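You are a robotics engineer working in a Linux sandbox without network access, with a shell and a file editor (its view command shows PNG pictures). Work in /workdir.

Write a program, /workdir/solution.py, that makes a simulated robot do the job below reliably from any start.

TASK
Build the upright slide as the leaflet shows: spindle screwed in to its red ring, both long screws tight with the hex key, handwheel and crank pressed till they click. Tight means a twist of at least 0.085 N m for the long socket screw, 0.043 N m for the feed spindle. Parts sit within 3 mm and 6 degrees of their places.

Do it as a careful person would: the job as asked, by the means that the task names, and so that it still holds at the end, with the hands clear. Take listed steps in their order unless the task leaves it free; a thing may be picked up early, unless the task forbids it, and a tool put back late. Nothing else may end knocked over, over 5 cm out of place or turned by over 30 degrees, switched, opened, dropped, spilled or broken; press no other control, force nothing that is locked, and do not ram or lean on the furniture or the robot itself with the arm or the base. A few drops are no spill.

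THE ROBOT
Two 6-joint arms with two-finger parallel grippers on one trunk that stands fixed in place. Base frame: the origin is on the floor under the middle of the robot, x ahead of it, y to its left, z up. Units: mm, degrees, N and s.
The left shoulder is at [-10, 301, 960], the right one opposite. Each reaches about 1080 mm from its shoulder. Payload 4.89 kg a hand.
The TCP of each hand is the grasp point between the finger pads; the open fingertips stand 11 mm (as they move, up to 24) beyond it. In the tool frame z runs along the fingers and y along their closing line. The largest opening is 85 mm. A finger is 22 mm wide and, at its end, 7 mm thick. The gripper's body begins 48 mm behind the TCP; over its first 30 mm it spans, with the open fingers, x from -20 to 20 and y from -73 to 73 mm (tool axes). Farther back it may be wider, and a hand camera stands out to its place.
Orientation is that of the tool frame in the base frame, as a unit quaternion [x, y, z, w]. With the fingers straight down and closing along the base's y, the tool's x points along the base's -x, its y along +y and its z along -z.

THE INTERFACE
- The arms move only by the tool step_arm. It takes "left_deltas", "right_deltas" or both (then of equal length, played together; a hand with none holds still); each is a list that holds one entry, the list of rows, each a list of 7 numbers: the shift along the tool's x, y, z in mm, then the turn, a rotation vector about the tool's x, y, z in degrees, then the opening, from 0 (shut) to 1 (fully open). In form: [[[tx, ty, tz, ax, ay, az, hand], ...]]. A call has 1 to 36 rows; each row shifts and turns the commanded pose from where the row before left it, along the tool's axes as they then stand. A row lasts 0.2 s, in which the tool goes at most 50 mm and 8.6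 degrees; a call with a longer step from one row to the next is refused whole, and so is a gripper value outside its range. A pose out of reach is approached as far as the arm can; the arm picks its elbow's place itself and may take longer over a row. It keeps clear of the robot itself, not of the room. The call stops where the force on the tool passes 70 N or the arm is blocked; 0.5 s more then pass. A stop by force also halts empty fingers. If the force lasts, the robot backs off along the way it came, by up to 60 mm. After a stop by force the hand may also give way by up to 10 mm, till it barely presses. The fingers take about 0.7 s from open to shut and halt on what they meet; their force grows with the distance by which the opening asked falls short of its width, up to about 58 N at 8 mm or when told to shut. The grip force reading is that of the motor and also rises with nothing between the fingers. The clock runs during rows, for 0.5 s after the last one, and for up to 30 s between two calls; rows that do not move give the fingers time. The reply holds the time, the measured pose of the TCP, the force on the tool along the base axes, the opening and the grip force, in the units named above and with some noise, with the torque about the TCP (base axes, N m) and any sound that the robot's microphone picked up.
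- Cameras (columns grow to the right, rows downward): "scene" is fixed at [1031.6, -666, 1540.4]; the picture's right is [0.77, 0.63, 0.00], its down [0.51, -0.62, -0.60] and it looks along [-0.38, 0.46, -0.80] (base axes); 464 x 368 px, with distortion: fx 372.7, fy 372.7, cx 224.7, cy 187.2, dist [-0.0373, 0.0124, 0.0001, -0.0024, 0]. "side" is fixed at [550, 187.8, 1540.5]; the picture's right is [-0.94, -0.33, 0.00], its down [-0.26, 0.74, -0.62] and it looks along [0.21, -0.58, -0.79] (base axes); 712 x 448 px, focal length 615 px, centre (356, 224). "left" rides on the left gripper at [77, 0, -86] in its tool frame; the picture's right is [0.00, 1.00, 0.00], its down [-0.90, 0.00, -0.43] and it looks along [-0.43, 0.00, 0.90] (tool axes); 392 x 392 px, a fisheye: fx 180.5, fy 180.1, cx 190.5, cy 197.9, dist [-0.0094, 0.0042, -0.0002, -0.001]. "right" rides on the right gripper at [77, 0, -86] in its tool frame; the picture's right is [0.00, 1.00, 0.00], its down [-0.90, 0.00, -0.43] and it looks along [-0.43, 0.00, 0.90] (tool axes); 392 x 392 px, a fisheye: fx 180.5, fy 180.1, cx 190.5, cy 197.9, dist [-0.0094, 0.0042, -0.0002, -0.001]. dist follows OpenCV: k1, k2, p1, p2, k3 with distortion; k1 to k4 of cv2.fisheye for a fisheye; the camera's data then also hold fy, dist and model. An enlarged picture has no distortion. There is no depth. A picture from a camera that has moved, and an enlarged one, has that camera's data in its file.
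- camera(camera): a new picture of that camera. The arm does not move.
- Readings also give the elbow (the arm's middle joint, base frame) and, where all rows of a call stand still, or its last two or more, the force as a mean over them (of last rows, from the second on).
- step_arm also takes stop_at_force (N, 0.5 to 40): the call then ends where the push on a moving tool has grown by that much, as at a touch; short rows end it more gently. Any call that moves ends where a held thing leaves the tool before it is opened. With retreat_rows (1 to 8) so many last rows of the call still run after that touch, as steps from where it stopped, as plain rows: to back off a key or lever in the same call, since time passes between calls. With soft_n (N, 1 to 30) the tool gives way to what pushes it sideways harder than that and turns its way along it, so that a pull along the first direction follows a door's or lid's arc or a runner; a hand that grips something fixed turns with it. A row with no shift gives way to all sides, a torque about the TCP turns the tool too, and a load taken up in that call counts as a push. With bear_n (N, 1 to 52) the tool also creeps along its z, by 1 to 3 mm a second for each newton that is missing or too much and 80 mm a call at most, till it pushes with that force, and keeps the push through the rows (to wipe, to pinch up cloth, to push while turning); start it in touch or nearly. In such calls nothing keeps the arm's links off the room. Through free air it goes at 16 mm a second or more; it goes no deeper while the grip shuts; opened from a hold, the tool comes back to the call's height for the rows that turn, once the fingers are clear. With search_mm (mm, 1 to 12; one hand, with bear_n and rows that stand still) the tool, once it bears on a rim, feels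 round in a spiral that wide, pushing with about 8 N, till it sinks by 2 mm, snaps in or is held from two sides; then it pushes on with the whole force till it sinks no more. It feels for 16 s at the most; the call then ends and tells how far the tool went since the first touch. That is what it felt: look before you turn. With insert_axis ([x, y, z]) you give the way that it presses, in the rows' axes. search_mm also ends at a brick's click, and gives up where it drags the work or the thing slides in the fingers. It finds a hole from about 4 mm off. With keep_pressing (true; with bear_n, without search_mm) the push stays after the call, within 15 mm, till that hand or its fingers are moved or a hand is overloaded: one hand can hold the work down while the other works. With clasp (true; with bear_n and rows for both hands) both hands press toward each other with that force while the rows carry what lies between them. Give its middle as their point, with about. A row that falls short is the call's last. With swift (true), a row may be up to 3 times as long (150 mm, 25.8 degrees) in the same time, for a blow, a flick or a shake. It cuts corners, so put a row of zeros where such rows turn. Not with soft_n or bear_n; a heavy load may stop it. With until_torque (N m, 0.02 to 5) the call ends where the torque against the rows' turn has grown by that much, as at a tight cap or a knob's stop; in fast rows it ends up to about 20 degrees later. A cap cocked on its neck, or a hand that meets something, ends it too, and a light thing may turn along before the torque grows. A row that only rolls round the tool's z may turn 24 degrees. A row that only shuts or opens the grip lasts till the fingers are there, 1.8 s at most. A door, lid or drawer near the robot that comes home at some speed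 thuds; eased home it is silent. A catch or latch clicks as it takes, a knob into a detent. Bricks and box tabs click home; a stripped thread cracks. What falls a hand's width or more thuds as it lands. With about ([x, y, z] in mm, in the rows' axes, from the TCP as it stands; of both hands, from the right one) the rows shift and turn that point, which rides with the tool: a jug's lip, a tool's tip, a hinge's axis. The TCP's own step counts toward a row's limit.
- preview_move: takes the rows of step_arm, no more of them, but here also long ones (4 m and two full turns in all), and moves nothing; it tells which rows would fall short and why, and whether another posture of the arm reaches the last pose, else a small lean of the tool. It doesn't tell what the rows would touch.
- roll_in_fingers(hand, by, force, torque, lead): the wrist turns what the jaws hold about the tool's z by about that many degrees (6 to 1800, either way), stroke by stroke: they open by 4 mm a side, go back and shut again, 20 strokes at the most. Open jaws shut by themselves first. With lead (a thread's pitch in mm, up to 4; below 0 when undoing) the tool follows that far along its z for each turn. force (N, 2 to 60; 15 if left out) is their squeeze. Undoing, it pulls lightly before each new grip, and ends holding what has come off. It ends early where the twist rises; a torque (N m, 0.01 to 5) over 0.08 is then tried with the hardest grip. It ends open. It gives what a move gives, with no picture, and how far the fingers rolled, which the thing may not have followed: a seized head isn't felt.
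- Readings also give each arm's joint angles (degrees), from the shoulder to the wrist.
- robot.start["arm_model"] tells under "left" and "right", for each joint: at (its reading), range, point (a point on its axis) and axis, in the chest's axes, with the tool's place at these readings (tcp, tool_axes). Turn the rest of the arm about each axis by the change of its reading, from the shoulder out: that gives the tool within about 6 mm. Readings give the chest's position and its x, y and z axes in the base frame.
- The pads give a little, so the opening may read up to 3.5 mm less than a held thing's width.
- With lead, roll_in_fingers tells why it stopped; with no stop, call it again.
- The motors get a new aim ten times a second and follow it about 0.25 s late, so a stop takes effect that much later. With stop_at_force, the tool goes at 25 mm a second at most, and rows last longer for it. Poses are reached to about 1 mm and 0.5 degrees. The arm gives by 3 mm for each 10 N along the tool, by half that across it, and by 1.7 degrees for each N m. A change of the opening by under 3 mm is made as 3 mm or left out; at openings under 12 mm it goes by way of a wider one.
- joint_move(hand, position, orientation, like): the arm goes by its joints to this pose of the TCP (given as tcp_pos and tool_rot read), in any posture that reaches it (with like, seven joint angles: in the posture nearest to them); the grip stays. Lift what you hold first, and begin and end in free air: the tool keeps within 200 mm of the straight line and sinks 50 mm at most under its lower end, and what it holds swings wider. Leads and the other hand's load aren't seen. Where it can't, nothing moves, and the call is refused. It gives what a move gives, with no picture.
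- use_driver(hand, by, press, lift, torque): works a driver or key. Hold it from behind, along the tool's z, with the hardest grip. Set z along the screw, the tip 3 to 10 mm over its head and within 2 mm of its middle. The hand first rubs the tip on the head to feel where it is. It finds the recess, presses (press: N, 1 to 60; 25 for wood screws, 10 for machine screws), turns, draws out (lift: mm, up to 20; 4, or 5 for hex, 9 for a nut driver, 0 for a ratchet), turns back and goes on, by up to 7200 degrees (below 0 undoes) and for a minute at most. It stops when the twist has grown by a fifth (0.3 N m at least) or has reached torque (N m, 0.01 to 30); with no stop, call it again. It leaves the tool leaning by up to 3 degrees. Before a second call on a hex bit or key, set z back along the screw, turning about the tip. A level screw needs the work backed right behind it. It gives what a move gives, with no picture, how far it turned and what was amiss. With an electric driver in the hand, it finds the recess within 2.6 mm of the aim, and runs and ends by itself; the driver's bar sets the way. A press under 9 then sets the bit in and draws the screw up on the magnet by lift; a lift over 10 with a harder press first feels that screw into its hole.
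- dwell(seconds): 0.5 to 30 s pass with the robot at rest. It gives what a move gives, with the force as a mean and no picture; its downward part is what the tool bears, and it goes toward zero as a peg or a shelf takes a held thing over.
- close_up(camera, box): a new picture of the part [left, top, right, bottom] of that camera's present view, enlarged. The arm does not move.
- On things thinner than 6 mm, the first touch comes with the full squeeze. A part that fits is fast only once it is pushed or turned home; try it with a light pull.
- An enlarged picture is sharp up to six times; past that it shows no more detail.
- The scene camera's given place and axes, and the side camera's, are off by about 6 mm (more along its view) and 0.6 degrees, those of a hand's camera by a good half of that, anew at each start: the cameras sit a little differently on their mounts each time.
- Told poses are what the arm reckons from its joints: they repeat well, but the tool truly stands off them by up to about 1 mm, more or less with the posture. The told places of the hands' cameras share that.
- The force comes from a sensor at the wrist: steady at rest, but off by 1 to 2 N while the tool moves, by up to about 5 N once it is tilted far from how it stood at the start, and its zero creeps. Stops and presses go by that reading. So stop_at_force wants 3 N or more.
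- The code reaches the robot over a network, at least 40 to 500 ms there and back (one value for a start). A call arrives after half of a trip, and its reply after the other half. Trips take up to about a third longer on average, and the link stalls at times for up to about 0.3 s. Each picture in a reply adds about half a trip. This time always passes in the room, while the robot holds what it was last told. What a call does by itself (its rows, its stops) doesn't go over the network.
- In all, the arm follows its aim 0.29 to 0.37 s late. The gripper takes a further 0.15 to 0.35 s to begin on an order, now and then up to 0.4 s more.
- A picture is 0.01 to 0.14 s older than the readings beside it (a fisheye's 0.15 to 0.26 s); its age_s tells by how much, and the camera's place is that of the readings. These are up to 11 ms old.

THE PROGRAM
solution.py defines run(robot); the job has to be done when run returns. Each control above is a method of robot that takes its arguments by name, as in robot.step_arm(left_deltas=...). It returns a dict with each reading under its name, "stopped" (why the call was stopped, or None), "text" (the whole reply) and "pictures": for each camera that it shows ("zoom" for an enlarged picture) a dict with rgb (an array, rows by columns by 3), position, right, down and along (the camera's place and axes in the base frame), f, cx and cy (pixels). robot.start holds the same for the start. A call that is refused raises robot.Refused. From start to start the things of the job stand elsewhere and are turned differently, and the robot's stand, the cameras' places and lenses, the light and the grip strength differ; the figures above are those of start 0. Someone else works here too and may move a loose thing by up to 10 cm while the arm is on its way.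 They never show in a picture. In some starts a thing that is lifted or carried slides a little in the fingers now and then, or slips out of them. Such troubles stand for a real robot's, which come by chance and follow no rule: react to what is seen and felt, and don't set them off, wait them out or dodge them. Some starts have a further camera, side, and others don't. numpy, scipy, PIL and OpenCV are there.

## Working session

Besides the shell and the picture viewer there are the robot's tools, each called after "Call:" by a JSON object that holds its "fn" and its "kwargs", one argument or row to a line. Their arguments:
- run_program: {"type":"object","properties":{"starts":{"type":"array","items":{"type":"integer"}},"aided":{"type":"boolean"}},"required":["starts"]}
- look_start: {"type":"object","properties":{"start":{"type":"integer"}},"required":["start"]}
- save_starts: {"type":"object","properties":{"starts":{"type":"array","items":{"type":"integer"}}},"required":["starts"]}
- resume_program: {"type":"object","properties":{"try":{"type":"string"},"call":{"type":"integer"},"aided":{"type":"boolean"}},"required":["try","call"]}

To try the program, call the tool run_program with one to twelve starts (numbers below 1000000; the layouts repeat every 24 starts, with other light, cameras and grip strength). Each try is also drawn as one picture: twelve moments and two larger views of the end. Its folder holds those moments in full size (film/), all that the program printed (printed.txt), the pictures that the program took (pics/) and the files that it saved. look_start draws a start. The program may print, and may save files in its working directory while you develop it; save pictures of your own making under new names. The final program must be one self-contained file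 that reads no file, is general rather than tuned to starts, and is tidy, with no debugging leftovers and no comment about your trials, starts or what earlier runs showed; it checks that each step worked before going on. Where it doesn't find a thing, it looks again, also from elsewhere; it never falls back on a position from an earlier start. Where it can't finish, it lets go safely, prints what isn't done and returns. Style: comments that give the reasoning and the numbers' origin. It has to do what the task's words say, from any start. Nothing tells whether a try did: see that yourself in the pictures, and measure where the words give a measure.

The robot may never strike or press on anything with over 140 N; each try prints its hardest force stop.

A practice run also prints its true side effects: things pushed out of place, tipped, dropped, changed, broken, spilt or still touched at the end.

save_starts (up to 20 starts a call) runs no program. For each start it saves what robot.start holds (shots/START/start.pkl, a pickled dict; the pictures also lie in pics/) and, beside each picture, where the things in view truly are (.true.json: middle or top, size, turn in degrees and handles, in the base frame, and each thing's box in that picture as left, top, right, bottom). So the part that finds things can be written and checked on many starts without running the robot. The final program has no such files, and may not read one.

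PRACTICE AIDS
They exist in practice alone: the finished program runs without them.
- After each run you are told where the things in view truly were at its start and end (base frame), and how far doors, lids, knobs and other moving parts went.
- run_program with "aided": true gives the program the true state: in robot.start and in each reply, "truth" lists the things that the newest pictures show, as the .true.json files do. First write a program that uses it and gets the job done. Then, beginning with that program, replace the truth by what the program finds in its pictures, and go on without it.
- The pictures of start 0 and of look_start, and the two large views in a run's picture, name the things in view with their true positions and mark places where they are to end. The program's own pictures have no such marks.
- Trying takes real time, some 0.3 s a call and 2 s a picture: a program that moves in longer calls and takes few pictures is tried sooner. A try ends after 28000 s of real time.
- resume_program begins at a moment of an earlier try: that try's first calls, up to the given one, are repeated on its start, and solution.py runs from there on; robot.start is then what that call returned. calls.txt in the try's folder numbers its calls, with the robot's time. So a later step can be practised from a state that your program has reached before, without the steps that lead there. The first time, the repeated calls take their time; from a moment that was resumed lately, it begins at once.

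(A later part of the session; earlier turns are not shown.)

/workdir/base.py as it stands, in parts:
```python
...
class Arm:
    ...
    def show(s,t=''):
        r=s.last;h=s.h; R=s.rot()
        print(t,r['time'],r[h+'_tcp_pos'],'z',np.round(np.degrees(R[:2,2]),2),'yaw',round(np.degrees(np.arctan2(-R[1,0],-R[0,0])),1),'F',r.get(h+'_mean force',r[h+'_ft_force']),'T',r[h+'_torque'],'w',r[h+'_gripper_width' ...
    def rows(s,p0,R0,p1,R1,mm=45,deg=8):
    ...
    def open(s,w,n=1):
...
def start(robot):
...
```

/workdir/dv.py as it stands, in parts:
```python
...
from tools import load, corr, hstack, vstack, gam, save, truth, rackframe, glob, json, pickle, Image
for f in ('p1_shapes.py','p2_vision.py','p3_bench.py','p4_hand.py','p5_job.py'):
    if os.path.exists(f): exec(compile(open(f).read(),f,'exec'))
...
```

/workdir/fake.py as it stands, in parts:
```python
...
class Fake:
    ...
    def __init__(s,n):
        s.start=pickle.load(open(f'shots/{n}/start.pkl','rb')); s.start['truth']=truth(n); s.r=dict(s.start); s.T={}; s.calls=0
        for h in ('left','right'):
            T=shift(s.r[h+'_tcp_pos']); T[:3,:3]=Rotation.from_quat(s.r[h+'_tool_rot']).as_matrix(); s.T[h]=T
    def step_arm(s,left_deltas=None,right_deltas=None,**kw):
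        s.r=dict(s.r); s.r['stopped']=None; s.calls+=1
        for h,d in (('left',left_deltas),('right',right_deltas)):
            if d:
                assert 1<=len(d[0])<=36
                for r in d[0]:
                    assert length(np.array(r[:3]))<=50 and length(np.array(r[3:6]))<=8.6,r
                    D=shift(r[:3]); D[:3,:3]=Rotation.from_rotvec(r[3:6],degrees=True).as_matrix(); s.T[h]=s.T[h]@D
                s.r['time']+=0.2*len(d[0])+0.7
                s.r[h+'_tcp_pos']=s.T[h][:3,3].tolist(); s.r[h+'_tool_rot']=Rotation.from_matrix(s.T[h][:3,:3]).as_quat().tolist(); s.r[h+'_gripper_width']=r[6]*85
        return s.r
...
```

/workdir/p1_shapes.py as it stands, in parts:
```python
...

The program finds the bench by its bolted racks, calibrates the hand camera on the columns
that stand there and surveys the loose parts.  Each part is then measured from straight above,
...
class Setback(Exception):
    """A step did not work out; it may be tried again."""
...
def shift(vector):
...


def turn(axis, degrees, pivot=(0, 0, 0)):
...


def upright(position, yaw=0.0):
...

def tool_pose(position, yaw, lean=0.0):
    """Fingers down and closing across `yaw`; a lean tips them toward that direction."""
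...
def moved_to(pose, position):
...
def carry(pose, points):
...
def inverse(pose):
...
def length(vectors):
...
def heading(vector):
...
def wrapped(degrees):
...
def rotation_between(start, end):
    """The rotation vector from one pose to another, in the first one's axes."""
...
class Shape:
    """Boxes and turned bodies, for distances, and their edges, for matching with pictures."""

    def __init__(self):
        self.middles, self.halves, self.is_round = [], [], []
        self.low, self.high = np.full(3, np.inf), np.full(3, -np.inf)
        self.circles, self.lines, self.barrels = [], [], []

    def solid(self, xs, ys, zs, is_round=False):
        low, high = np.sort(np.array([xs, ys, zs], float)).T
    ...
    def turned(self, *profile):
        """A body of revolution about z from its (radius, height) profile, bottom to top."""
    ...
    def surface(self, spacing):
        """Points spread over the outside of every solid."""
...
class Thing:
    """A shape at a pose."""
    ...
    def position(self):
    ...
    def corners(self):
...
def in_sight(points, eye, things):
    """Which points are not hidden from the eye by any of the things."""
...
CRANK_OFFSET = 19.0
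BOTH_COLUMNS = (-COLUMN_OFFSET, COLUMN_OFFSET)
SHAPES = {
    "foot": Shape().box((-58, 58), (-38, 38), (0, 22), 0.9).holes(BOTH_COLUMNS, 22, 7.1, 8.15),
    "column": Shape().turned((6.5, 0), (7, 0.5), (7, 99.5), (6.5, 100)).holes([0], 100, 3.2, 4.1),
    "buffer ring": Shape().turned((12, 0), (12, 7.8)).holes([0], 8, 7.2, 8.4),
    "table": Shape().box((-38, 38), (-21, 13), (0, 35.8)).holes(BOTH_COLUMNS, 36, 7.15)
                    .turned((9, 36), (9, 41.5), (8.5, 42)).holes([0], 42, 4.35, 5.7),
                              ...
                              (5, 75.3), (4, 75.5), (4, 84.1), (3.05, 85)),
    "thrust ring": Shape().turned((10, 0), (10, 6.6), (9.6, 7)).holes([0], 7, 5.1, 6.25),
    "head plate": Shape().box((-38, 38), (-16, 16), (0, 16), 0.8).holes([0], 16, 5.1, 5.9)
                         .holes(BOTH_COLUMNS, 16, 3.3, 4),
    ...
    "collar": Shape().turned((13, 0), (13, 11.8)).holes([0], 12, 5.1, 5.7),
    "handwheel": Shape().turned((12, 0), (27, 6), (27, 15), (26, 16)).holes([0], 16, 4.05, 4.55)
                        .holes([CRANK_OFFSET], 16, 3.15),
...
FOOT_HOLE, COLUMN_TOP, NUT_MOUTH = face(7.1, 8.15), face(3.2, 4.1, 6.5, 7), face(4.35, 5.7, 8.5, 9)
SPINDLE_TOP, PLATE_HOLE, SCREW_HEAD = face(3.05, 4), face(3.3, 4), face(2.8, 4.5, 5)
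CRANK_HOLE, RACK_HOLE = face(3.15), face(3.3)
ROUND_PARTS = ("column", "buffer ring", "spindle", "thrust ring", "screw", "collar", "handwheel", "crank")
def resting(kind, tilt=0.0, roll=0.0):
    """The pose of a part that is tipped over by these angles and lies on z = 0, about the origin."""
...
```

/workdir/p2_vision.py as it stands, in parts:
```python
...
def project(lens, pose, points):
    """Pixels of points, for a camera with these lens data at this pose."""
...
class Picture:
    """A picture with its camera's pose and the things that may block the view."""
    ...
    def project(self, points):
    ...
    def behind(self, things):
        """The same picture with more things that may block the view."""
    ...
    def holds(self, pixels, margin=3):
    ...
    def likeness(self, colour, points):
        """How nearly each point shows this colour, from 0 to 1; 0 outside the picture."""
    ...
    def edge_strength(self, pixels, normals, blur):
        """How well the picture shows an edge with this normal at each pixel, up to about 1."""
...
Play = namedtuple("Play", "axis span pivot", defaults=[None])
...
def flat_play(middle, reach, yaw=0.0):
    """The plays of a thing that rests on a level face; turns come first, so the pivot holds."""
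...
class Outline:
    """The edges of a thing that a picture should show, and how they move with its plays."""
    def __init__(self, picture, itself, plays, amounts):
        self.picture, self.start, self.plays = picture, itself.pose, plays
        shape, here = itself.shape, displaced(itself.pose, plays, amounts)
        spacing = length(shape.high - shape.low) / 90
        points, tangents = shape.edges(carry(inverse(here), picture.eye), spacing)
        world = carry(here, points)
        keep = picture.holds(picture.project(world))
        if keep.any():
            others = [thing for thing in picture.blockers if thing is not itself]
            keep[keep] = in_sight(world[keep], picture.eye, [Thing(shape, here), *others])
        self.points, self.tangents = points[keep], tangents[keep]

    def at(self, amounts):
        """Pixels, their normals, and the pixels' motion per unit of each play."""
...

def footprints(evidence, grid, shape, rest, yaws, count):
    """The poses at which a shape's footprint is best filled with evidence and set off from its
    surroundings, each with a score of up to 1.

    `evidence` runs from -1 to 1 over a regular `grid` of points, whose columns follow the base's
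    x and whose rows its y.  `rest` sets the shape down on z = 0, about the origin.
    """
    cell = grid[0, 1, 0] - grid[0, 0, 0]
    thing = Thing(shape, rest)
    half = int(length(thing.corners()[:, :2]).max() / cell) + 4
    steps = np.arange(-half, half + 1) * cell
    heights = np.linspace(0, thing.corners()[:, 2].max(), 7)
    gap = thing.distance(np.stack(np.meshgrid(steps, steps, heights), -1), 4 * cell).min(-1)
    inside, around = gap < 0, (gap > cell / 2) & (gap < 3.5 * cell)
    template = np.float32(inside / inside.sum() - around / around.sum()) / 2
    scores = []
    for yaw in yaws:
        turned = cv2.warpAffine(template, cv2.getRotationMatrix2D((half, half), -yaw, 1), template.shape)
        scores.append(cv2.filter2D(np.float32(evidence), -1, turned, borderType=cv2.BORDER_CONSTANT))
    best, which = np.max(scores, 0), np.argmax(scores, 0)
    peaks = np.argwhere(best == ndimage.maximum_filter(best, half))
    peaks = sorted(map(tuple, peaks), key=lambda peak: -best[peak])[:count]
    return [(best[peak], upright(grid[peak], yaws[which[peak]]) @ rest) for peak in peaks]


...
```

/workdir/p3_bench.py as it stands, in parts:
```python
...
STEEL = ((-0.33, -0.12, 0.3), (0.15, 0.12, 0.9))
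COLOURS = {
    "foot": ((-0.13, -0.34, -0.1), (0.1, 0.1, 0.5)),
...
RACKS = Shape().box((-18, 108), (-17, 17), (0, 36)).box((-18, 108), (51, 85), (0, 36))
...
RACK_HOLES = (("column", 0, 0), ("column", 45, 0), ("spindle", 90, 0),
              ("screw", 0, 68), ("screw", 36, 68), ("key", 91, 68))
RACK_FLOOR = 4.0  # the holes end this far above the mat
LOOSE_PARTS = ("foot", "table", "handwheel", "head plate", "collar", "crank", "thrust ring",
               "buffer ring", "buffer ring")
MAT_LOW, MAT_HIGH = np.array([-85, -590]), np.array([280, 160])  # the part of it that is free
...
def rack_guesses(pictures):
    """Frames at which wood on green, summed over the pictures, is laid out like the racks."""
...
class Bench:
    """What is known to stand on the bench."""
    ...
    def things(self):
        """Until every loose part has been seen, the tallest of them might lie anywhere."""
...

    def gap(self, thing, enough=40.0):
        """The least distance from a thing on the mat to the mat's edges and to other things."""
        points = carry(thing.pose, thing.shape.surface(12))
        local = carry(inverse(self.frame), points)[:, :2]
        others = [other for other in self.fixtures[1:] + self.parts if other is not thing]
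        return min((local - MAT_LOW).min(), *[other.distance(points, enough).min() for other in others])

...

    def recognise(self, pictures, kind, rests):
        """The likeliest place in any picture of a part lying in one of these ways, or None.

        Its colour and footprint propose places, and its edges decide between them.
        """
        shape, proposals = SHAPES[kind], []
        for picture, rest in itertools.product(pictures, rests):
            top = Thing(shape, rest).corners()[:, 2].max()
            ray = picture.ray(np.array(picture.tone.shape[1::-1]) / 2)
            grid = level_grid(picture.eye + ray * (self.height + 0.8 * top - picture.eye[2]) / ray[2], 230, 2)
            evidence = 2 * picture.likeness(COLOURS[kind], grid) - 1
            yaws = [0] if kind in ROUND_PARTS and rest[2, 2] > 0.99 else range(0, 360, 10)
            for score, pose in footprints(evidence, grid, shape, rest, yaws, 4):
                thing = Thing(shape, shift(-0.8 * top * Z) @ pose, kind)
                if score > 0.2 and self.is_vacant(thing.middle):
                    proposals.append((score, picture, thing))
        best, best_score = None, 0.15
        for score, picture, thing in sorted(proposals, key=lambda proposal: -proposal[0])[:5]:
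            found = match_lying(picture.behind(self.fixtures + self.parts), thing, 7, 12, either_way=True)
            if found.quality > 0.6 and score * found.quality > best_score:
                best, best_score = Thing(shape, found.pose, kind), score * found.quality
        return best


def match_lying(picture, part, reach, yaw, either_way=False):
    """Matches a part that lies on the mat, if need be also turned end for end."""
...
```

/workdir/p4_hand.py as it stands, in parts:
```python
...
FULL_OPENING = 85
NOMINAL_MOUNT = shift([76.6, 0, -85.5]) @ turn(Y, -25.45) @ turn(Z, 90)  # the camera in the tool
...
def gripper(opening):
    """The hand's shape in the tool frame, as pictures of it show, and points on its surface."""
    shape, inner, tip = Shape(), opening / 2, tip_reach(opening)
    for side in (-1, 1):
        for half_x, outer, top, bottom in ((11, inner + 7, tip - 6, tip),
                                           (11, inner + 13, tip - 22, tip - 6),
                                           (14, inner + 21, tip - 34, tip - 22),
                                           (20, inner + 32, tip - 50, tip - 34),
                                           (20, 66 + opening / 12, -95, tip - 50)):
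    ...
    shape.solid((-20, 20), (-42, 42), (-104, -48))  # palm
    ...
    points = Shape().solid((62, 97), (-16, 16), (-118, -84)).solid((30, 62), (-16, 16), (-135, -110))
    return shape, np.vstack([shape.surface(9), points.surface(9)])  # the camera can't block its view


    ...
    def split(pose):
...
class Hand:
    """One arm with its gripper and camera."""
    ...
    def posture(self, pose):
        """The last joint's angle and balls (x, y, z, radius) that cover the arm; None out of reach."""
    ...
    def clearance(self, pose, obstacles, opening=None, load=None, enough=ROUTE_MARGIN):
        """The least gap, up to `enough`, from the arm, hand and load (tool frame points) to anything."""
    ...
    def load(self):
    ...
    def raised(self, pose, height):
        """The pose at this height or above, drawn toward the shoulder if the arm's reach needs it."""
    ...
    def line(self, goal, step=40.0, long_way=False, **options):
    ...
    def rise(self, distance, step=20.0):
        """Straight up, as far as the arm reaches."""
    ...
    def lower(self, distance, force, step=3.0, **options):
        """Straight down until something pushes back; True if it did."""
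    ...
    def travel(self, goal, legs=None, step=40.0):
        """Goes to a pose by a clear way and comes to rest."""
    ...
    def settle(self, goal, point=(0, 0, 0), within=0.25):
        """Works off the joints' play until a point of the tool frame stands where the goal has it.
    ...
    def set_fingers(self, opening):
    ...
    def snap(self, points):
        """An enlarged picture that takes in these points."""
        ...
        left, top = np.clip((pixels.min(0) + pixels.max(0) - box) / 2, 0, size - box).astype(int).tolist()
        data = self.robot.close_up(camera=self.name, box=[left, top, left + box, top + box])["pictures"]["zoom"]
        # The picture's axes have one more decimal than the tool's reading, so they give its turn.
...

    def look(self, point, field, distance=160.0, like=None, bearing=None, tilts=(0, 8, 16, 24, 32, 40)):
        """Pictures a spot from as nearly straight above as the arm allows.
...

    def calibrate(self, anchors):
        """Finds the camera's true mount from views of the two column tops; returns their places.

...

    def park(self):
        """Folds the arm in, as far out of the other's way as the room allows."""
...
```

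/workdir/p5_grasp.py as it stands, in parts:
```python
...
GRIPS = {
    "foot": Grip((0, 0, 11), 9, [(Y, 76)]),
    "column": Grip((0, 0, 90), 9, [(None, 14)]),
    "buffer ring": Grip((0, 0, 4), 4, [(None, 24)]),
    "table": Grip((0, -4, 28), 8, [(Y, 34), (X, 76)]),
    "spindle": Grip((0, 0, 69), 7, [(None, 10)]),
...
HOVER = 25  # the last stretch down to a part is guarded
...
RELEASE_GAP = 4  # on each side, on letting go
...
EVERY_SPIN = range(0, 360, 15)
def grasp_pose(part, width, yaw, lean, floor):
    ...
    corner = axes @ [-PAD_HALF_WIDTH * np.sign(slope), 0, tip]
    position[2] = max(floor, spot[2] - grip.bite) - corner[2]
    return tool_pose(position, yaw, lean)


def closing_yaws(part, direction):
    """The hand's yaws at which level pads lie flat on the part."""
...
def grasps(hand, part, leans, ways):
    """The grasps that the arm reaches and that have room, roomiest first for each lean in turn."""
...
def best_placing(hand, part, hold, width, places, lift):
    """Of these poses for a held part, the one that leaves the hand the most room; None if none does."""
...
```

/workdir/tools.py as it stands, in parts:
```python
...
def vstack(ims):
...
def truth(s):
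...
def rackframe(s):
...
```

```bash
cd /workdir && python3 - <<'EOF'
s=open('p5_grasp.py').read()
s=s.replace('''    position[2] = max(floor, spot[2] - grip.bite) - corner[2]
    return tool_pose(position, yaw, lean)
''','''    position[2] = max(floor, spot[2] - grip.bite) - corner[2]
    # What leans in its rack is taken at that lean, so that it comes to lie along the fingers.
    askew = np.cross(Z, part.pose[:3, 2]) * (part.pose[2, 2] > 0.9)
    return turn(askew, np.degrees(1), spot) @ tool_pose(position, yaw, lean)
''')
open('p5_grasp.py','w').write(s)
s=open('p2_vision.py').read()
s=s.replace('''        keep = picture.holds(picture.project(world))
''','''        rays = world - picture.eye
        end_on = length(np.cross(tangents @ here[:3, :3].T, rays)) < 0.2 * length(rays)
        keep = picture.holds(picture.project(world)) & ~end_on
''')
open('p2_vision.py','w').write(s)
s=open('p4_hand.py').read()
s=s.replace("np.vstack([shape.surface(9), points.surface(9)])","np.vstack([shape.surface(6.5), points.surface(9)])")
s=s.replace('''    def calibrate(self''','''    def measure_hold(self):
        """Measures how the held part sits in the fingers; False if the picture doesn't show it well.

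        The pads fix it but for a shift along them and a turn about the closing line.  A slide
        along the fingers looks much like such a shift, so it is assumed only if it fits better.
        """
        part = self.held
        picture = self.snap(carry(part.pose, 1.25 * (part.shape.surface(8) - part.shape.high * Z / 2) + part.shape.high * Z / 2))
        part.pose = picture.tool @ self.hold
        (x, y, z), spot = picture.tool[:3, :3].T, carry(part.pose, GRIPS[part.name].spot)
        plays = [Play(z, 1.5, spot)] * (part.name not in ROUND_PARTS or self.hold[2, 2] > -0.9)
        plays += [Play(x, 1.5, spot), Play(y, 1)]
        steady = match(picture, part, plays + [Play(y, 4, spot), Play(x, 2.5), Play(z, 0.6)])
        slid = match(picture, part, plays + [Play(y, 15, spot), Play(x, 8), Play(z, 12)])
        best = slid if slid.quality > steady.quality + 0.05 else steady
        if best.quality > 0.5:
            self.hold = inverse(picture.tool) @ best.pose
        part.pose = self.pose @ self.hold
        return best.quality > 0.5

    def calibrate(self''')
open('p4_hand.py','w').write(s)
EOF
cat > p6_job.py <<'EOF'


# -------------------------------------------------------------------------------------- job

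# Where a part goes on the foot: its x, the height of its underside when home and when it first
# meets its seat, the faces to aim by with their x, and the ways it may be turned.
Seat = namedtuple("Seat", "kind x home entry marks spins", defaults=[EVERY_SPIN])
ON_SPINDLE = [(SPINDLE_TOP, 0)]
COLUMN_SEATS = [Seat("column", x, 12, 22, [(FOOT_HOLE, x)]) for x in BOTH_COLUMNS]
RING_SEATS = [Seat("buffer ring", x, 22, 112, [(COLUMN_TOP, x)]) for x in BOTH_COLUMNS]
TABLE_SEAT = Seat("table", 0, 30, 112, [(COLUMN_TOP, x) for x in BOTH_COLUMNS], [0])
SPINDLE_SEAT = Seat("spindle", 0, 70, 72, [(NUT_MOUTH, 0)])
THRUST_SEAT = Seat("thrust ring", 0, 104.5, 146, ON_SPINDLE)
PLATE_SEAT = Seat("head plate", 0, 108, 146, ON_SPINDLE, [0, 180])
SCREW_SEATS = [Seat("screw", x, 12, 124, [(PLATE_HOLE, x)]) for x in BOTH_COLUMNS]
COLLAR_SEAT = Seat("collar", 0, 124, 146, ON_SPINDLE)
WHEEL_SEAT = Seat("handwheel", 0, 138.2, 146, ON_SPINDLE, [0])
CRANK_SEAT = Seat("crank", CRANK_OFFSET, 146, 153, [(CRANK_HOLE, CRANK_OFFSET)])
RING_FALL = 24  # the palm would meet the column's top 18 mm before a buffer ring is down
SPINDLE_TRAVEL, SPINDLE_PITCH, SPINDLE_TWIST = 9.0, 1.5, 0.1
SCREW_TRAVEL, SCREW_PITCH, SCREW_TWIST, SOCKET_DEPTH = 6.0, 1.0, 0.15, 4.0
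NUDGES = [(0, 0, 0)] + [0.8 * upright((0, 0, 0), angle)[:3, 0] for angle in (0, 120, 240, 60, 180, 300)]
ATTEMPTS = 5


class Job:
    """The steps of the leaflet and the handling that they share."""

    def __init__(self, robot):
        self.robot, self.bench = robot, Bench()
        self.hands = [Hand(robot, name, self.bench) for name in ("left", "right")]
        self.hands[0].other, self.hands[1].other = self.hands[::-1]
        self.hand = None  # the one that works
        self.racked = {}  # parts that belong in a rack, with their holes
        self.built = []  # the foot and what has been fitted
        self.lost = list(LOOSE_PARTS)
        self.setbacks = 0

    @property
    def foot(self):
        return next(part for part in self.bench.parts if part.name == "foot")

    # Finding things

    def find_bench(self):
        """Finds the racks, picks the nearer arm for the work and calibrates its camera."""
        pictures = self.robot.start["pictures"]
        if self.setbacks:
            for hand in self.hands:
                hand.draw_in()
            pictures = {name: self.robot.camera(camera=name)["pictures"][name] for name in pictures}
        score, frame = rack_guesses([Picture(data) for data in pictures.values()])[0]
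        if score < 0.15:
            raise Setback("the racks are not to be seen")
        self.set_frame(frame)
        middle = carry(frame, [*(MAT_LOW + MAT_HIGH) / 2, 0])
        hand = self.hand = min(self.hands, key=lambda hand: length(hand.shoulder - middle))
        hand.other.park()
        hand.set_fingers(0)
        picture = hand.look(Thing(RACKS, frame).middle, 230, 270)

        def fit_racks(frame, reach, yaw, *more_plays):
            racks = Thing(RACKS, frame)
            found = match(picture.behind(self.racked), racks, flat_play(racks.middle, reach, yaw) + list(more_plays))
            if found.quality < 0.5:
                raise Setback("the racks are not where they seemed to be")
            self.set_frame(found.pose)

        fit_racks(frame, 30, 6, Play(Z, 8))
        top = SHAPES["column"].high[2]
        tops = hand.calibrate(np.array([part.position + top * Z for part in self.racked if part.name == "column"]))
        picture.pose = picture.tool @ hand.mount
        fit_racks(shift((tops[0, 2] - top - RACK_FLOOR - self.bench.height) * Z) @ self.bench.frame, 8, 2)

    def set_frame(self, frame):
        self.bench.set_frame(frame)
        holes = [(kind, self.bench.hole(x, y)) for kind, x, y in RACK_HOLES]
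        self.racked = {Thing(SHAPES[kind], hole, kind): hole for kind, hole in holes}
        self.bench.parts = list(self.racked)

    def survey(self):
        """Looks over the mat for the parts whose places aren't known."""
        self.bench.unsurveyed = True
        if self.hand.held is None:
            self.hand.set_fingers(0)
        aside = 40 * upright((0, 0, 0), 140 * self.setbacks)[:3, 0] * (self.setbacks > 0)
        pictures = []
        for row, y in enumerate((60, -170, -400)):
            for x in (10, 190)[::(-1) ** row]:
                try:
                    pictures.append(self.hand.look(carry(self.bench.frame, aside + [x, y, 0]), 290, 320))
                except Setback:
                    pass
        for kind in list(self.lost):
            part = self.bench.recognise(pictures, kind, [resting(kind, 90 * (kind == "crank"))])
            if part is not None:
                self.bench.parts.append(part)
                self.lost.remove(kind)
        if self.lost:
            raise Setback(f"not found: {', '.join(self.lost)}")
        self.bench.unsurveyed = False

    def lose(self, part):
        self.bench.parts.remove(part)
        self.racked.pop(part, None)
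        self.lost.append(part.name)

    def inspect(self, part):
        """Measures a loose part from straight above."""
        top = part.middle + (part.corners()[:, 2].max() - part.middle[2]) * Z
        field = 2 * length(part.corners()[:, :2] - top[:2]).max() + 20
        picture = self.hand.look(top, field, max(160, 1.45 * field)).behind(self.bench.things[:-1 if self.bench.unsurveyed else None])
        if part in self.racked:
            plays = [Play(Z, 12, part.position)] * (part.name == "key")
            found = match(picture, part, plays + [Play(axis, 3.5, part.position) for axis in (X, Y)])
        else:
            found = match_lying(picture, part, 9, 8, either_way=part.name == "table")
        if found.quality < 0.6:
            if part not in self.racked:
                self.lose(part)
            raise Setback(f"the {part.name} is not where it was")
        part.pose = found.pose
        if part.name == "handwheel":
            holes = [Thing(CRANK_HOLE, part.pose @ turn(Z, spin) @ shift([CRANK_OFFSET, 0, part.shape.high[2]]))
                     for spin in range(0, 360, 3)]
            best = max(holes, key=lambda hole: edge_fit(picture, hole))
            part.pose = match(picture, Thing(part.shape, upright(part.position, heading(best.position - part.position))),
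                              [Play(Z, 3, part.position)]).pose

    def read_label(self, foot):
        """Turns the foot's frame so that the white label is on its -y side."""
        flanks = np.array([[x, -38, z] for x in range(-24, 25, 4) for z in (9, 11, 13)])
        nearer_first = sorted((foot.pose, foot.pose @ turn(Z, 180)),
                              key=lambda pose: length(carry(pose, -38 * Y) - self.hand.shoulder))
        for pose in nearer_first:
            points = carry(pose, flanks)
            try:
                picture = self.hand.look(points.mean(0), 90, 200, bearing=heading(-pose[:3, 1]), tilts=(35, 25, 45))
            except Setback:
                continue
            points = points[in_sight(points, picture.eye, picture.blockers + [
                thing for thing in self.bench.things if thing is not foot])]
            if len(points) > len(flanks) / 2:
                white, blue = (picture.likeness(colour, points).mean() for colour in (LABEL, FOOT_FLANK))
                if max(white, blue) > 0.3 and max(white, blue) > 3 * min(white, blue):
                    foot.pose = pose if white > blue else pose @ turn(Z, 180)
                    return
        raise Setback("the foot's label could not be made out")

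    def track_foot(self, like=None):
        """Measures the foot afresh and moves all that is built with it."""
        foot = self.foot
        picture = self.hand.look(foot.position + 22 * Z, 170, 250, like)
        found = match(picture.behind(self.bench.parts), foot, flat_play(foot.middle, 8, 5))
        if found.quality < 0.6:
            raise Setback("the foot is not where it was")
        motion = found.pose @ inverse(foot.pose)
        for part in self.built:
            part.pose = motion @ part.pose

    def aim(self, marks, like):
        """The motion that takes these faces from where they should be to where they are seen."""
        expected = np.array([mark.position for mark in marks])
        middle = expected.mean(0)
        picture = self.hand.look(middle, 45 + length(expected[-1] - expected[0]), 140, like).behind(self.built)
        found = [match(picture, mark, flat_play(mark.position, 4.5)) for mark in marks]
        if min(mark.quality for mark in found) < 0.5:
            raise Setback("the seat is not to be seen")
        seen = np.array([mark.pose[:3, 3] for mark in found])
        spin = wrapped(heading(seen[-1] - seen[0]) - heading(expected[-1] - expected[0]))
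        return shift(seen.mean(0) - middle) @ turn(Z, spin, middle)

    # Picking up

    def plan(self, part, places, lift, leans, ways):
        """A grasp with which the part can be taken up and set at one of the places, or None."""
        tried = []
        for grasp in grasps(self.hand, part, leans, ways):
            hold = inverse(grasp.pose) @ part.pose
            # Grasps that differ only by a round part's own spin fare alike at the places.
            key = hold[:3, 2:] if part.name in ROUND_PARTS and len(places) > 2 else hold[:3]
            if not any(np.allclose(key, other, atol=0.05) for other in tried):
                tried.append(key)
                if best_placing(self.hand, part, hold, grasp.width, places, lift) is not None:
                    return grasp
        return None

    def fetch(self, part, places, lift):
        """Takes up a part such that it can be set at one of the places from `lift` above."""
        for _ in range(3):
            self.inspect(part)
            leans = (0, 10, -10) if part.pose[2, 2] > 0.9 else (20, -20, 35, -35, 45, -45)
            grasp = self.plan(part, places, lift, leans, GRIPS[part.name].ways[:1])
            if grasp is not None:
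                return self.pick(part, grasp)
            if not self.turn_key_aside(part):
                self.relocate(part, self.free_places(part))
        raise Setback(f"no way to take hold of the {part.name}")

    def pick(self, part, grasp):
        hand = self.hand
        hover = shift(HOVER * Z) @ grasp.pose
        hand.travel(shift(15 * Z) @ hover if hand.posture(shift(15 * Z) @ hover) else hover)
        hand.set_fingers(grasp.opening)
        hand.settle(hover, within=0.5)
        if hand.lower(hand.pose[2, 3] - grasp.pose[2, 3], force=6, step=2.5):
            short = hand.pose[2, 3] - grasp.pose[2, 3]
            hand.rise(1 if short < 2 else HOVER)
            if short >= 2:
                raise Setback(f"the fingers met something above the {part.name}")
        hand.set_fingers(0)
        if not -4 < hand.width - grasp.width < 2.5:
            hand.set_fingers(grasp.opening)
            hand.rise(HOVER)
            raise Setback(f"the fingers did not close on the {part.name}")
        # Closing has centred the part between the pads.
        hold = inverse(hand.pose) @ part.pose
        hand.held, hand.hold = part, shift(-carry(hold, GRIPS[part.name].spot)[1] * Y) @ hold
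        hand.rise(RACKS.high[2] + 6 if part in self.racked else 18, step=8)

    def free_places(self, part):
        """Poses on open mat, well in reach, nearest first."""
        places = []
        spots = [carry(self.bench.frame, [x, y, 0]) for x in range(-20, 240, 25) for y in range(-420, -60, 25)]
        for spot in sorted(spots, key=lambda spot: length(spot - part.middle)):
            if 560 < length((spot - self.hand.shoulder)[:2]) < 820 and len(places) < 60:
                there = moved_to(part.pose, part.position + (spot - part.middle) * [1, 1, 0])
                poses = [turn(Z, spin, spot) @ there for spin in range(0, 360, 30)]
                places += [pose for pose in poses if self.bench.gap(part, pose) > 30]
        return places

    def relocate(self, part, places):
        """Moves a part over the mat, leaning the hand out as far as it takes to reach it."""
        leans = (0, *[sign * lean for lean in (15, 25, 35, 45, 55) for sign in (1, -1)])
        grasp = self.plan(part, places, HOVER, leans, GRIPS[part.name].ways)
        if grasp is None:
            raise Setback(f"the {part.name} is out of reach")
        self.pick(part, grasp)
        self.set_down(places)

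    def turn_key_aside(self, part):
        """Turns the key along its rack if its handle is what keeps the hand from a part."""
        key = next((key for key in self.racked if key.name == "key" and key is not part), None)
        if key is None:
            return False
        was, key.pose = key.pose, self.racked[key] @ turn(Z, 90)
        helps = next(grasps(self.hand, part, [0], GRIPS[part.name].ways), None) is not None
        key.pose = was
        if not helps or next(grasps(self.hand, part, [0], GRIPS[part.name].ways), None) is not None:
            return False
        self.rack(key, (90, 270))
        return True

    # Putting down

    def placing(self, places, lift):
        hand = self.hand
        place = best_placing(hand, hand.held, hand.hold, hand.width, places, lift)
        if place is None:
            raise Setback(f"no room to put the {hand.held.name} in place")
        return place

    def check_hold(self):
        """Measures the held part, against another background if it doesn't stand out."""
        hand = self.hand
        for spin in (None, 50, -100):
            if spin is not None:
                hand.travel(hand.raised(turn(Z, spin, hand.pose[:3, 3]) @ hand.pose, hand.pose[2, 3] + 20))
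            if hand.measure_hold():
                return
        raise Setback(f"the {hand.held.name} is not to be made out in the fingers")

    def lower_onto(self, place, entry, slack=1.5):
        """Lowers the held part to a place that it starts to enter `entry` higher; True once there.

        Where it is held up on the way, it is lifted a little and tried again slightly aside.
        """
        hand = self.hand
        goal, base = place @ inverse(hand.hold), hand.hold[:3, 3]
        hand.travel(shift((entry + 10) * Z) @ goal)
        height = entry + 1
        for nudge in NUDGES:
            hand.settle(shift(nudge + (height + 2) * Z) @ goal, base)
            touched = hand.lower(height + 2 + 2 * slack, force=8, step=1.6, soft_n=3)
            height = hand.held.position[2] - place[2, 3]
            if height < slack:
                return True
        hand.rise(entry + 10 - height)
        return False

    def let_go(self, place):
        hand = self.hand
        part, hand.held = hand.held, None
        hand.set_fingers(min(hand.width + 2 * RELEASE_GAP + 1, FULL_OPENING))
        part.pose = place
        hand.line(hand.pose @ shift(-28 * Z), step=10)

    def set_down(self, places):
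        hand = self.hand
        place = self.placing(places, HOVER)
        hand.travel(shift(12 * Z) @ place @ inverse(hand.hold))
        if not hand.lower(20, force=6, step=1.6):
            raise Setback("the mat was not felt")
        self.let_go(place)

    def rack(self, part, spins):
        """Stands a part in its hole in the rack."""
        hand, hole = self.hand, self.racked[part]
        depth = RACKS.high[2] - RACK_FLOOR
        places = [hole @ turn(Z, spin) for spin in spins]
        if hand.held is not part:
            self.fetch(part, places, depth + 10)
        place = self.placing(places, depth + 10)
        place = self.aim([Thing(RACK_HOLE, hole @ shift(depth * Z))], place @ inverse(hand.hold)) @ place
        self.check_hold()
        if not self.lower_onto(place, depth):
            raise Setback(f"the {part.name} does not go into the rack")
        self.let_go(place)

    def fit(self, seat, fall=0):
        """Fetches a part and puts it on its seat, letting it slide down the last `fall`."""
        hand, entry = self.hand, seat.entry - seat.home - fall

        def places():
            return [self.foot.pose @ upright([seat.x, 0, seat.home + fall], spin) for spin in seat.spins]

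        if hand.held is None:
            loose = [part for part in self.bench.parts if part.name == seat.kind and part not in self.built]
            self.fetch(loose[0], places(), entry + 10)
        part = hand.held
        like = self.placing(places(), entry + 10) @ inverse(hand.hold)
        self.track_foot(like)
        marks = [Thing(shape, self.foot.pose @ shift([x, 0, seat.entry])) for shape, x in seat.marks]
        correction = self.aim(marks, like)
        self.check_hold()
        place = correction @ self.placing(places(), entry + 10)
        if not self.lower_onto(place, entry):
            raise Setback(f"the {part.name} does not go home")
        self.racked.pop(part, None)
        self.let_go(shift(-fall * Z) @ place)
        self.built.append(part)
        return part

    # The steps

    def has_room(self, pose):
        """Whether, with the foot there, the hand can fit the table and turn the key."""
        hand = self.hand
        obstacles = hand.obstacles(ignore=[self.foot])
        low = [pose @ tool_pose((0, -4, 73), yaw) for yaw in (0, 180)]
        high = [pose @ tool_pose((x, 0, 285), yaw) for x in BOTH_COLUMNS for yaw in range(0, 360, 60)]
        return (sum(hand.clearance(tool, obstacles, 20, enough=25) < 25 for tool in high) <= 2
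                and any(hand.clearance(tool, obstacles, 44) > 5 for tool in low))

    def ready_foot(self):
        foot = self.foot
        if self.hand.held is foot:
            self.set_down([place for place in self.free_places(foot) if self.has_room(place)])
        self.inspect(foot)
        if not self.has_room(foot.pose):
            self.relocate(foot, [place for place in self.free_places(foot) if self.has_room(place)])
            self.inspect(foot)
        self.read_label(foot)
        self.built = [foot]

    def steps(self):
        fit = functools.partial
        return [("finding the bench", self.find_bench), ("the foot", self.ready_foot),
                *[(f"the {seat.kind}", fit(self.fit, seat)) for seat in COLUMN_SEATS],
                *[(f"the {seat.kind}", fit(self.fit, seat, RING_FALL)) for seat in RING_SEATS],
                ("the table", fit(self.fit, TABLE_SEAT))]

    def attempt(self, step):
        for _ in range(ATTEMPTS):
            try:
                if self.lost and self.hand is not None and step != self.find_bench:
                    self.survey()
                return step()
            except Setback as trouble:
                print(f"  trying again: {trouble}")
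                self.setbacks += 1
        raise Setback("too many tries")


def run(robot):
    job = Job(robot)
    for name, step in job.steps():
        job.attempt(step)
        print("done:", name)
EOF
python3 - <<'EOF'
s=open('/workdir/p3_bench.py').read()
s=s.replace('''    def gap(self, thing, enough=40.0):
        """The least distance from a thing on the mat to the mat's edges and to other things."""
        points = carry(thing.pose, thing.shape.surface(12))''','''    def gap(self, thing, pose, enough=40.0):
        """The least distance that a thing at this pose has from the mat's edges and other things."""
        points = carry(pose, thing.shape.surface(12))''')
s=s.replace('''COLOURS = {''','''LABEL = ((-0.38, -0.12, 0.3), (0.14, 0.12, 0.7))
FOOT_FLANK = ((-0.1, -0.3, -0.5), (0.1, 0.12, 0.6))
COLOURS = {''')
open('/workdir/p3_bench.py','w').write(s)
s=open('/workdir/p2_vision.py').read()
s=s.replace('''def footprints(''','''def edge_fit(picture, thing):
    """The mean strength of the picture's edges along a thing's, as it stands."""
    outline = Outline(picture, thing, [Play(X, 1)], np.zeros(1))
    if len(outline.points) == 0:
        return 0.0
    pixels, normals, _ = outline.at(np.zeros(1))
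    return picture.edge_strength(pixels, normals, 1.5).mean()


def footprints(''')
open('/workdir/p2_vision.py','w').write(s)
s=open('/workdir/p4_hand.py').read()
s=s.replace('''    def park(self):''','''    def draw_in(self):
        """Pulls the hand a stretch toward its shoulder, which is safe before the room is known."""
        inward = (self.shoulder - self.pose[:3, 3]) * [1, 1, 0]
        if length(inward) > 450:
            self.line(shift(90 * inward / length(inward) + 20 * Z) @ self.pose, rest=3)

    def park(self):''')
open('/workdir/p4_hand.py','w').write(s)
EOF
cat > hooks.py <<'EOF'


# ---- development hooks (never part of the final program)
import pickle as _pk, time as _time, traceback as _tb, sys as _sys
_LOG = open('log.txt', 'w'); _N = [0]; _R = {}; _KEEP = []
np.set_printoptions(precision=2, suppress=True, linewidth=220)
def _log(*a):
    print(f"[{_R.get('t', 0):6.1f}|{_R.get('n', 0):3d}]", *a, file=_LOG); _LOG.flush()
_print = print
def print(*a, **k):
    _print(*a, **k)
    if 'file' not in k: _log('##', *a)
class _Robot:
    def __init__(s, r): s._r = r; s.start = r.start; s.Refused = r.Refused
    def __getattr__(s, name):
        def f(**k):
            r = getattr(s._r, name)(**k); _R['n'] = _R.get('n', 0) + 1; _R['t'] = r.get('time', _R.get('t', 0))
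            if r.get('truth'): _R['truth'] = r['truth']
            h = _R.get('hand')
            if h and name not in ('close_up', 'camera') and (set(k) - {h + '_deltas'} or r['stopped'] or 'heard' in r['text']):
                _log('   ', name, {a: b for a, b in k.items() if 'deltas' not in a and a != 'hand'}, r[h + '_tcp_pos'], 'F', r[h + '_ft_force'], 'T', r[h + '_torque'], 'w', r[h + '_gripper_width'], (r['stopped'] or '')[:70],
                     *[l for l in r['text'].split('\n') if not l.startswith(('left', 'right', 'time', 'chest', 'stopped'))])
            return r
        return f
def _truth(p):
    T = [t for t in _R.get('truth', []) if 'centre' in t]
    if not T: return ''
    t = min(T, key=lambda t: length(np.array(t['centre']) - p))
    return f"truth {t['name']} {np.array(t['centre']) - p} tilt {t.get('tilt')}" if length(np.array(t['centre']) - p) < 15 else ''
_match = match
def match(picture, thing, plays):
    m = _match(picture, thing, plays); who = _sys._getframe(1).f_code.co_name
    if who == '<genexpr>' or who == 'match_lying':
        f = _sys._getframe(1)
        while f.f_code.co_name in ('<genexpr>', 'match_lying'): f = f.f_back
        who = f.f_code.co_name
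    if who in ('recognise', 'calibrate'): return m
    _N[0] += 1; name = thing.name or 'face'
    _log(f"  match{_N[0]} {who} {name} q{m.quality:.2f}", m.amounts, m.pose[:3, 3], _truth(Thing(thing.shape, m.pose).middle) if thing.name else '')
    try:
        was = thing.pose; thing.pose = m.pose; o = Outline(picture, thing, [Play(X, 1)], np.zeros(1)); thing.pose = was
        im = (255 * (np.asarray(picture.lens['rgb']) / 255.) ** 0.7).astype(np.uint8)
        if len(o.points):
            px, n, _ = o.at(np.zeros(1))
            for p, st in zip(px, picture.edge_strength(px, n, 1)): cv2.circle(im, tuple(int(v) for v in np.round(p)), 0, (255, 255, 0) if st > 0.25 else (255, 0, 255), -1)
        cv2.putText(im, f"{_N[0]} {who} {name} {m.quality:.2f}", (3, 14), 0, 0.5, (255, 255, 255))
        cv2.imwrite(f'm{_N[0]:03d}.jpg', im[..., ::-1], [1, 92])
        sh = lambda s: next((k for k, v in SHAPES.items() if v is s), None) or vars(s)
        _pk.dump(dict(who=who, lens=picture.lens, pose=picture.pose, tool=picture.tool, name=thing.name, shape=vars(thing.shape), start=was, found=m.pose, plays=[tuple(p) for p in plays],
                      blockers=[(vars(b.shape), b.pose) for b in picture.blockers if b is not thing]), open(f'm{_N[0]:03d}.pkl', 'wb'))
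    except Exception: _log(_tb.format_exc())
    return m
def _wrap(cls, name, show=lambda s, a, r: r):
    old = getattr(cls, name)
    def new(s, *a, **k):
        if cls is Job and s.hand: _R['hand'] = s.hand.name
        t = _time.process_time()
        try: r = old(s, *a, **k)
        except Setback as e: _log(name, 'RAISED', e); raise
        _log(name, show(s, a, r), f'cpu {_time.process_time() - t:.1f}'); return r
    setattr(cls, name, new)
def _p(T): return None if T is None else f"{T[:3, 3]} z{T[:3, 2]} yaw {heading(-T[:3, 0]):.0f}"
_wrap(Job, 'plan', lambda s, a, r: (a[0].name, r and (_p(r.pose), r.opening)))
_wrap(Job, 'pick', lambda s, a, r: (s.hand.width, _p(s.hand.hold)))
_wrap(Job, 'survey', lambda s, a, r: [(p.name, p.middle.round()) for p in s.bench.parts if p not in s.racked and p not in s.built])
_wrap(Job, 'lower_onto', lambda s, a, r: (r, 'miss', s.hand.held.position - a[0][:3, 3]))
_wrap(Job, 'read_label', lambda s, a, r: heading(a[0].pose[:3, 0]))
_wrap(Job, 'has_room') if 0 else None
_wrap(Hand, 'calibrate', lambda s, a, r: ((inverse(NOMINAL_MOUNT) @ s.mount)[:3, 3], rotation_between(NOMINAL_MOUNT, s.mount), r[0, 2] - 104))
_wrap(Hand, 'measure_hold', lambda s, a, r: (r, _p(s.hold)))
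_wrap(Hand, 'look', lambda s, a, r: f"tilt {np.degrees(np.arccos((r.eye - a[0])[2] / length(r.eye - a[0]))):.0f} dist {length(r.eye - a[0]):.0f} f {r.lens['f']:.0f}")
_run = run
def run(robot):
    try: _run(_Robot(robot))
    except Exception: _log(_tb.format_exc()); raise
EOF
cat > build.sh <<'EOF'
#!/bin/bash
cd /workdir; cat p1_shapes.py p2_vision.py p3_bench.py p4_hand.py p5_grasp.py p6_job.py "$@" > solution.py; python3 -m py_compile solution.py
EOF
chmod +x build.sh; sed -i "s/'p5_job.py'/'p5_grasp.py','p6_job.py'/" dv.py
cat > plan_test.py <<'EOF'
"""plans all grasps offline from the true places"""
from dv import *
np.set_printoptions(precision=0,suppress=True)
names={'slide foot':'foot','red buffer ring':'buffer ring','slide table':'table','thrust ring':'thrust ring','head plate':'head plate','graduated collar':'collar','slide handwheel':'handwheel','crank handle':'crank'}
class R: pass
def world(n):
    r=R(); r.start=pickle.load(open(f'shots/{n}/start.pkl','rb')); j=Job(r); o,ex,ey=rackframe(n); j.set_frame(upright(o,heading(ex))); j.bench.unsurveyed=False
    mid=carry(j.bench.frame,[*(MAT_LOW+MAT_HIGH)/2,0]); j.hand=min(j.hands,key=lambda h:length(h.shoulder-mid))
    def setpose(h,T): h.reply=dict(h.reply); h.reply[h.name+'_tcp_pos']=T[:3,3]; h.reply[h.name+'_tool_rot']=Rotation.from_matrix(T[:3,:3]).as_quat()
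    for h in j.hands: h.travel=(lambda h:lambda goal,legs=None,step=0:setpose(h,goal))(h)
    j.hand.other.park()
    for t in truth(n):
        if t['name'] in names:
            k=names[t['name']]; j.bench.parts.append(Thing(SHAPES[k],upright([*t['centre'][:2],740],t['yaw']+{'crank':-90,'foot':180}.get(k,0))@resting(k,90*(k=='crank')),k))
    return j
if __name__=='__main__':
  for n in (map(int,sys.argv[1:]) if sys.argv[1:] else range(24)):
    j=world(n); out=[]; t0=time.time(); foot=j.foot; h=j.hand
    def lean(g): return round(np.degrees(np.arccos(-g.pose[2,2])))
    def reloc(part,places):
        g=j.plan(part,places,HOVER,(0,*[s*l for l in (15,25,35,45,55) for s in (1,-1)]),GRIPS[part.name].ways)
        if g is None: out.append(f'!!! {part.name} unreachable {len(places)}'); return
        p=best_placing(h,part,inverse(g.pose)@part.pose,g.width,places,HOVER)
        out.append(f'move {part.name} lean {lean(g)} w{g.width} by {length(p[:3,3]-part.position):.0f}'); part.pose=p
    if not j.has_room(foot.pose): reloc(foot,[p for p in j.free_places(foot) if j.has_room(p)])
    j.built=[foot]
    for seat in [*COLUMN_SEATS,*RING_SEATS,TABLE_SEAT,SPINDLE_SEAT,THRUST_SEAT,PLATE_SEAT,*SCREW_SEATS,Seat('key',-24,141,141,[]),COLLAR_SEAT,WHEEL_SEAT,CRANK_SEAT]:
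        part=[p for p in j.bench.parts if p.name==seat.kind and p not in j.built][0]; fall=RING_FALL*(seat.kind=='buffer ring')
        places=[foot.pose@upright([seat.x,0,seat.home+fall],s) for s in seat.spins]; lift=seat.entry-seat.home-fall+10
        for _ in range(2):
            g=j.plan(part,places,lift,(0,10,-10) if part.pose[2,2]>0.9 else (20,-20,35,-35,45,-45),GRIPS[part.name].ways[:1])
            if g: break
            j.rack=lambda key,spins:(out.append('turn key'),setattr(key,'pose',j.racked[key]@turn(Z,90)))
            if not j.turn_key_aside(part): reloc(part,j.free_places(part))
        if not g: out.append(f'!!! no grasp {part.name}'); part.pose=places[0]
        else:
            if lean(g) not in (0,20): out.append(f'{part.name} lean {lean(g)}')
            p=best_placing(h,part,inverse(g.pose)@part.pose,g.width,places,lift)
            if seat.kind=='key': continue
            part.pose=shift(-(fall+{'spindle':9,'screw':6,'handwheel':1.2}.get(seat.kind,0))*Z)@p
        j.built.append(part); j.racked.pop(part,None)
    print(n,h.name,*out,f'{time.time()-t0:.0f}s',sep=' | ',flush=True)
EOF
./build.sh hooks.py; timeout 550 python3 plan_test.py
```

```text
0 | right | 2s
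1 | right | 2s
2 | right | thrust ring lean 10 | move crank lean 15 w13 by 77 | move crank lean 0 w13 by 0 | !!! no grasp crank | 3s
3 | right | head plate lean 10 | !!! crank unreachable 70 | !!! crank unreachable 70 | !!! no grasp crank | 3s
4 | right | move buffer ring lean 25 w24 by 290 | 3s
5 | right | move thrust ring lean 25 w20 by 306 | !!! crank unreachable 67 | !!! crank unreachable 67 | !!! no grasp crank | 4s
6 | right | buffer ring lean 10 | thrust ring lean 10 | move collar lean 15 w26 by 25 | collar lean 10 | 3s
7 | right | move foot lean 0 w76 by 41 | thrust ring lean 10 | 3s
8 | right | move buffer ring lean 35 w24 by 506 | buffer ring lean 10 | move table lean 15 w76 by 334 | move table lean 15 w76 by 0 | !!! no grasp table | move crank lean 0 w13 by 238 | 4s
9 | right | !!! foot unreachable 0 | buffer ring lean 10 | screw lean 10 | screw lean 10 | key lean 10 | move crank lean 15 w13 by 99 | 4s
10 | left | move crank lean 0 w13 by 163 | 3s
11 | right | !!! foot unreachable 0 | move buffer ring lean 25 w24 by 226 | screw lean 10 | key lean 10 | move collar lean 35 w26 by 229 | 4s
12 | right | move foot lean 0 w76 by 194 | !!! buffer ring unreachable 60 | !!! buffer ring unreachable 60 | !!! no grasp buffer ring | !!! thrust ring unreachable 60 | !!! thrust ring unreachable 60 | !!! no grasp thrust ring | head plate lean 10 | 8s
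13 | right | 2s
14 | right | 2s
15 | right | !!! foot unreachable 0 | !!! thrust ring unreachable 60 | !!! thrust ring unreachable 60 | !!! no grasp thrust ring | screw lean 10 | screw lean 10 | key lean 10 | !!! crank unreachable 71 | !!! crank unreachable 71 | !!! no grasp crank | 8s
16 | right | move crank lean 0 w13 by 123 | move crank lean 0 w13 by 35 | !!! no grasp crank | 3s
17 | right | thrust ring lean 10 | head plate lean 10 | move crank lean 15 w13 by 52 | 2s
18 | right | move table lean 45 w76 by 453 | move head plate lean 25 w76 by 1 | move head plate lean 25 w76 by 0 | !!! no grasp head plate | collar lean 10 | !!! crank unreachable 63 | !!! crank unreachable 63 | !!! no grasp crank | 3s
19 | right | move head plate lean 25 w32 by 35 | move head plate lean 15 w76 by 50 | !!! no grasp head plate | move crank lean 25 w13 by 225 | move crank lean 0 w13 by 25 | !!! no grasp crank | 3s
20 | left | 3s
21 | right | !!! foot unreachable 0 | turn key | move crank lean 0 w13 by 43 | 5s
22 | right | move crank lean 0 w13 by 109 | move crank lean 0 w13 by 0 | !!! no grasp crank | 3s
23 | right | move head plate lean 15 w76 by 19 | move head plate lean 15 w32 by 0 | !!! no grasp head plate | move crank lean 0 w13 by 232 | 3s
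```

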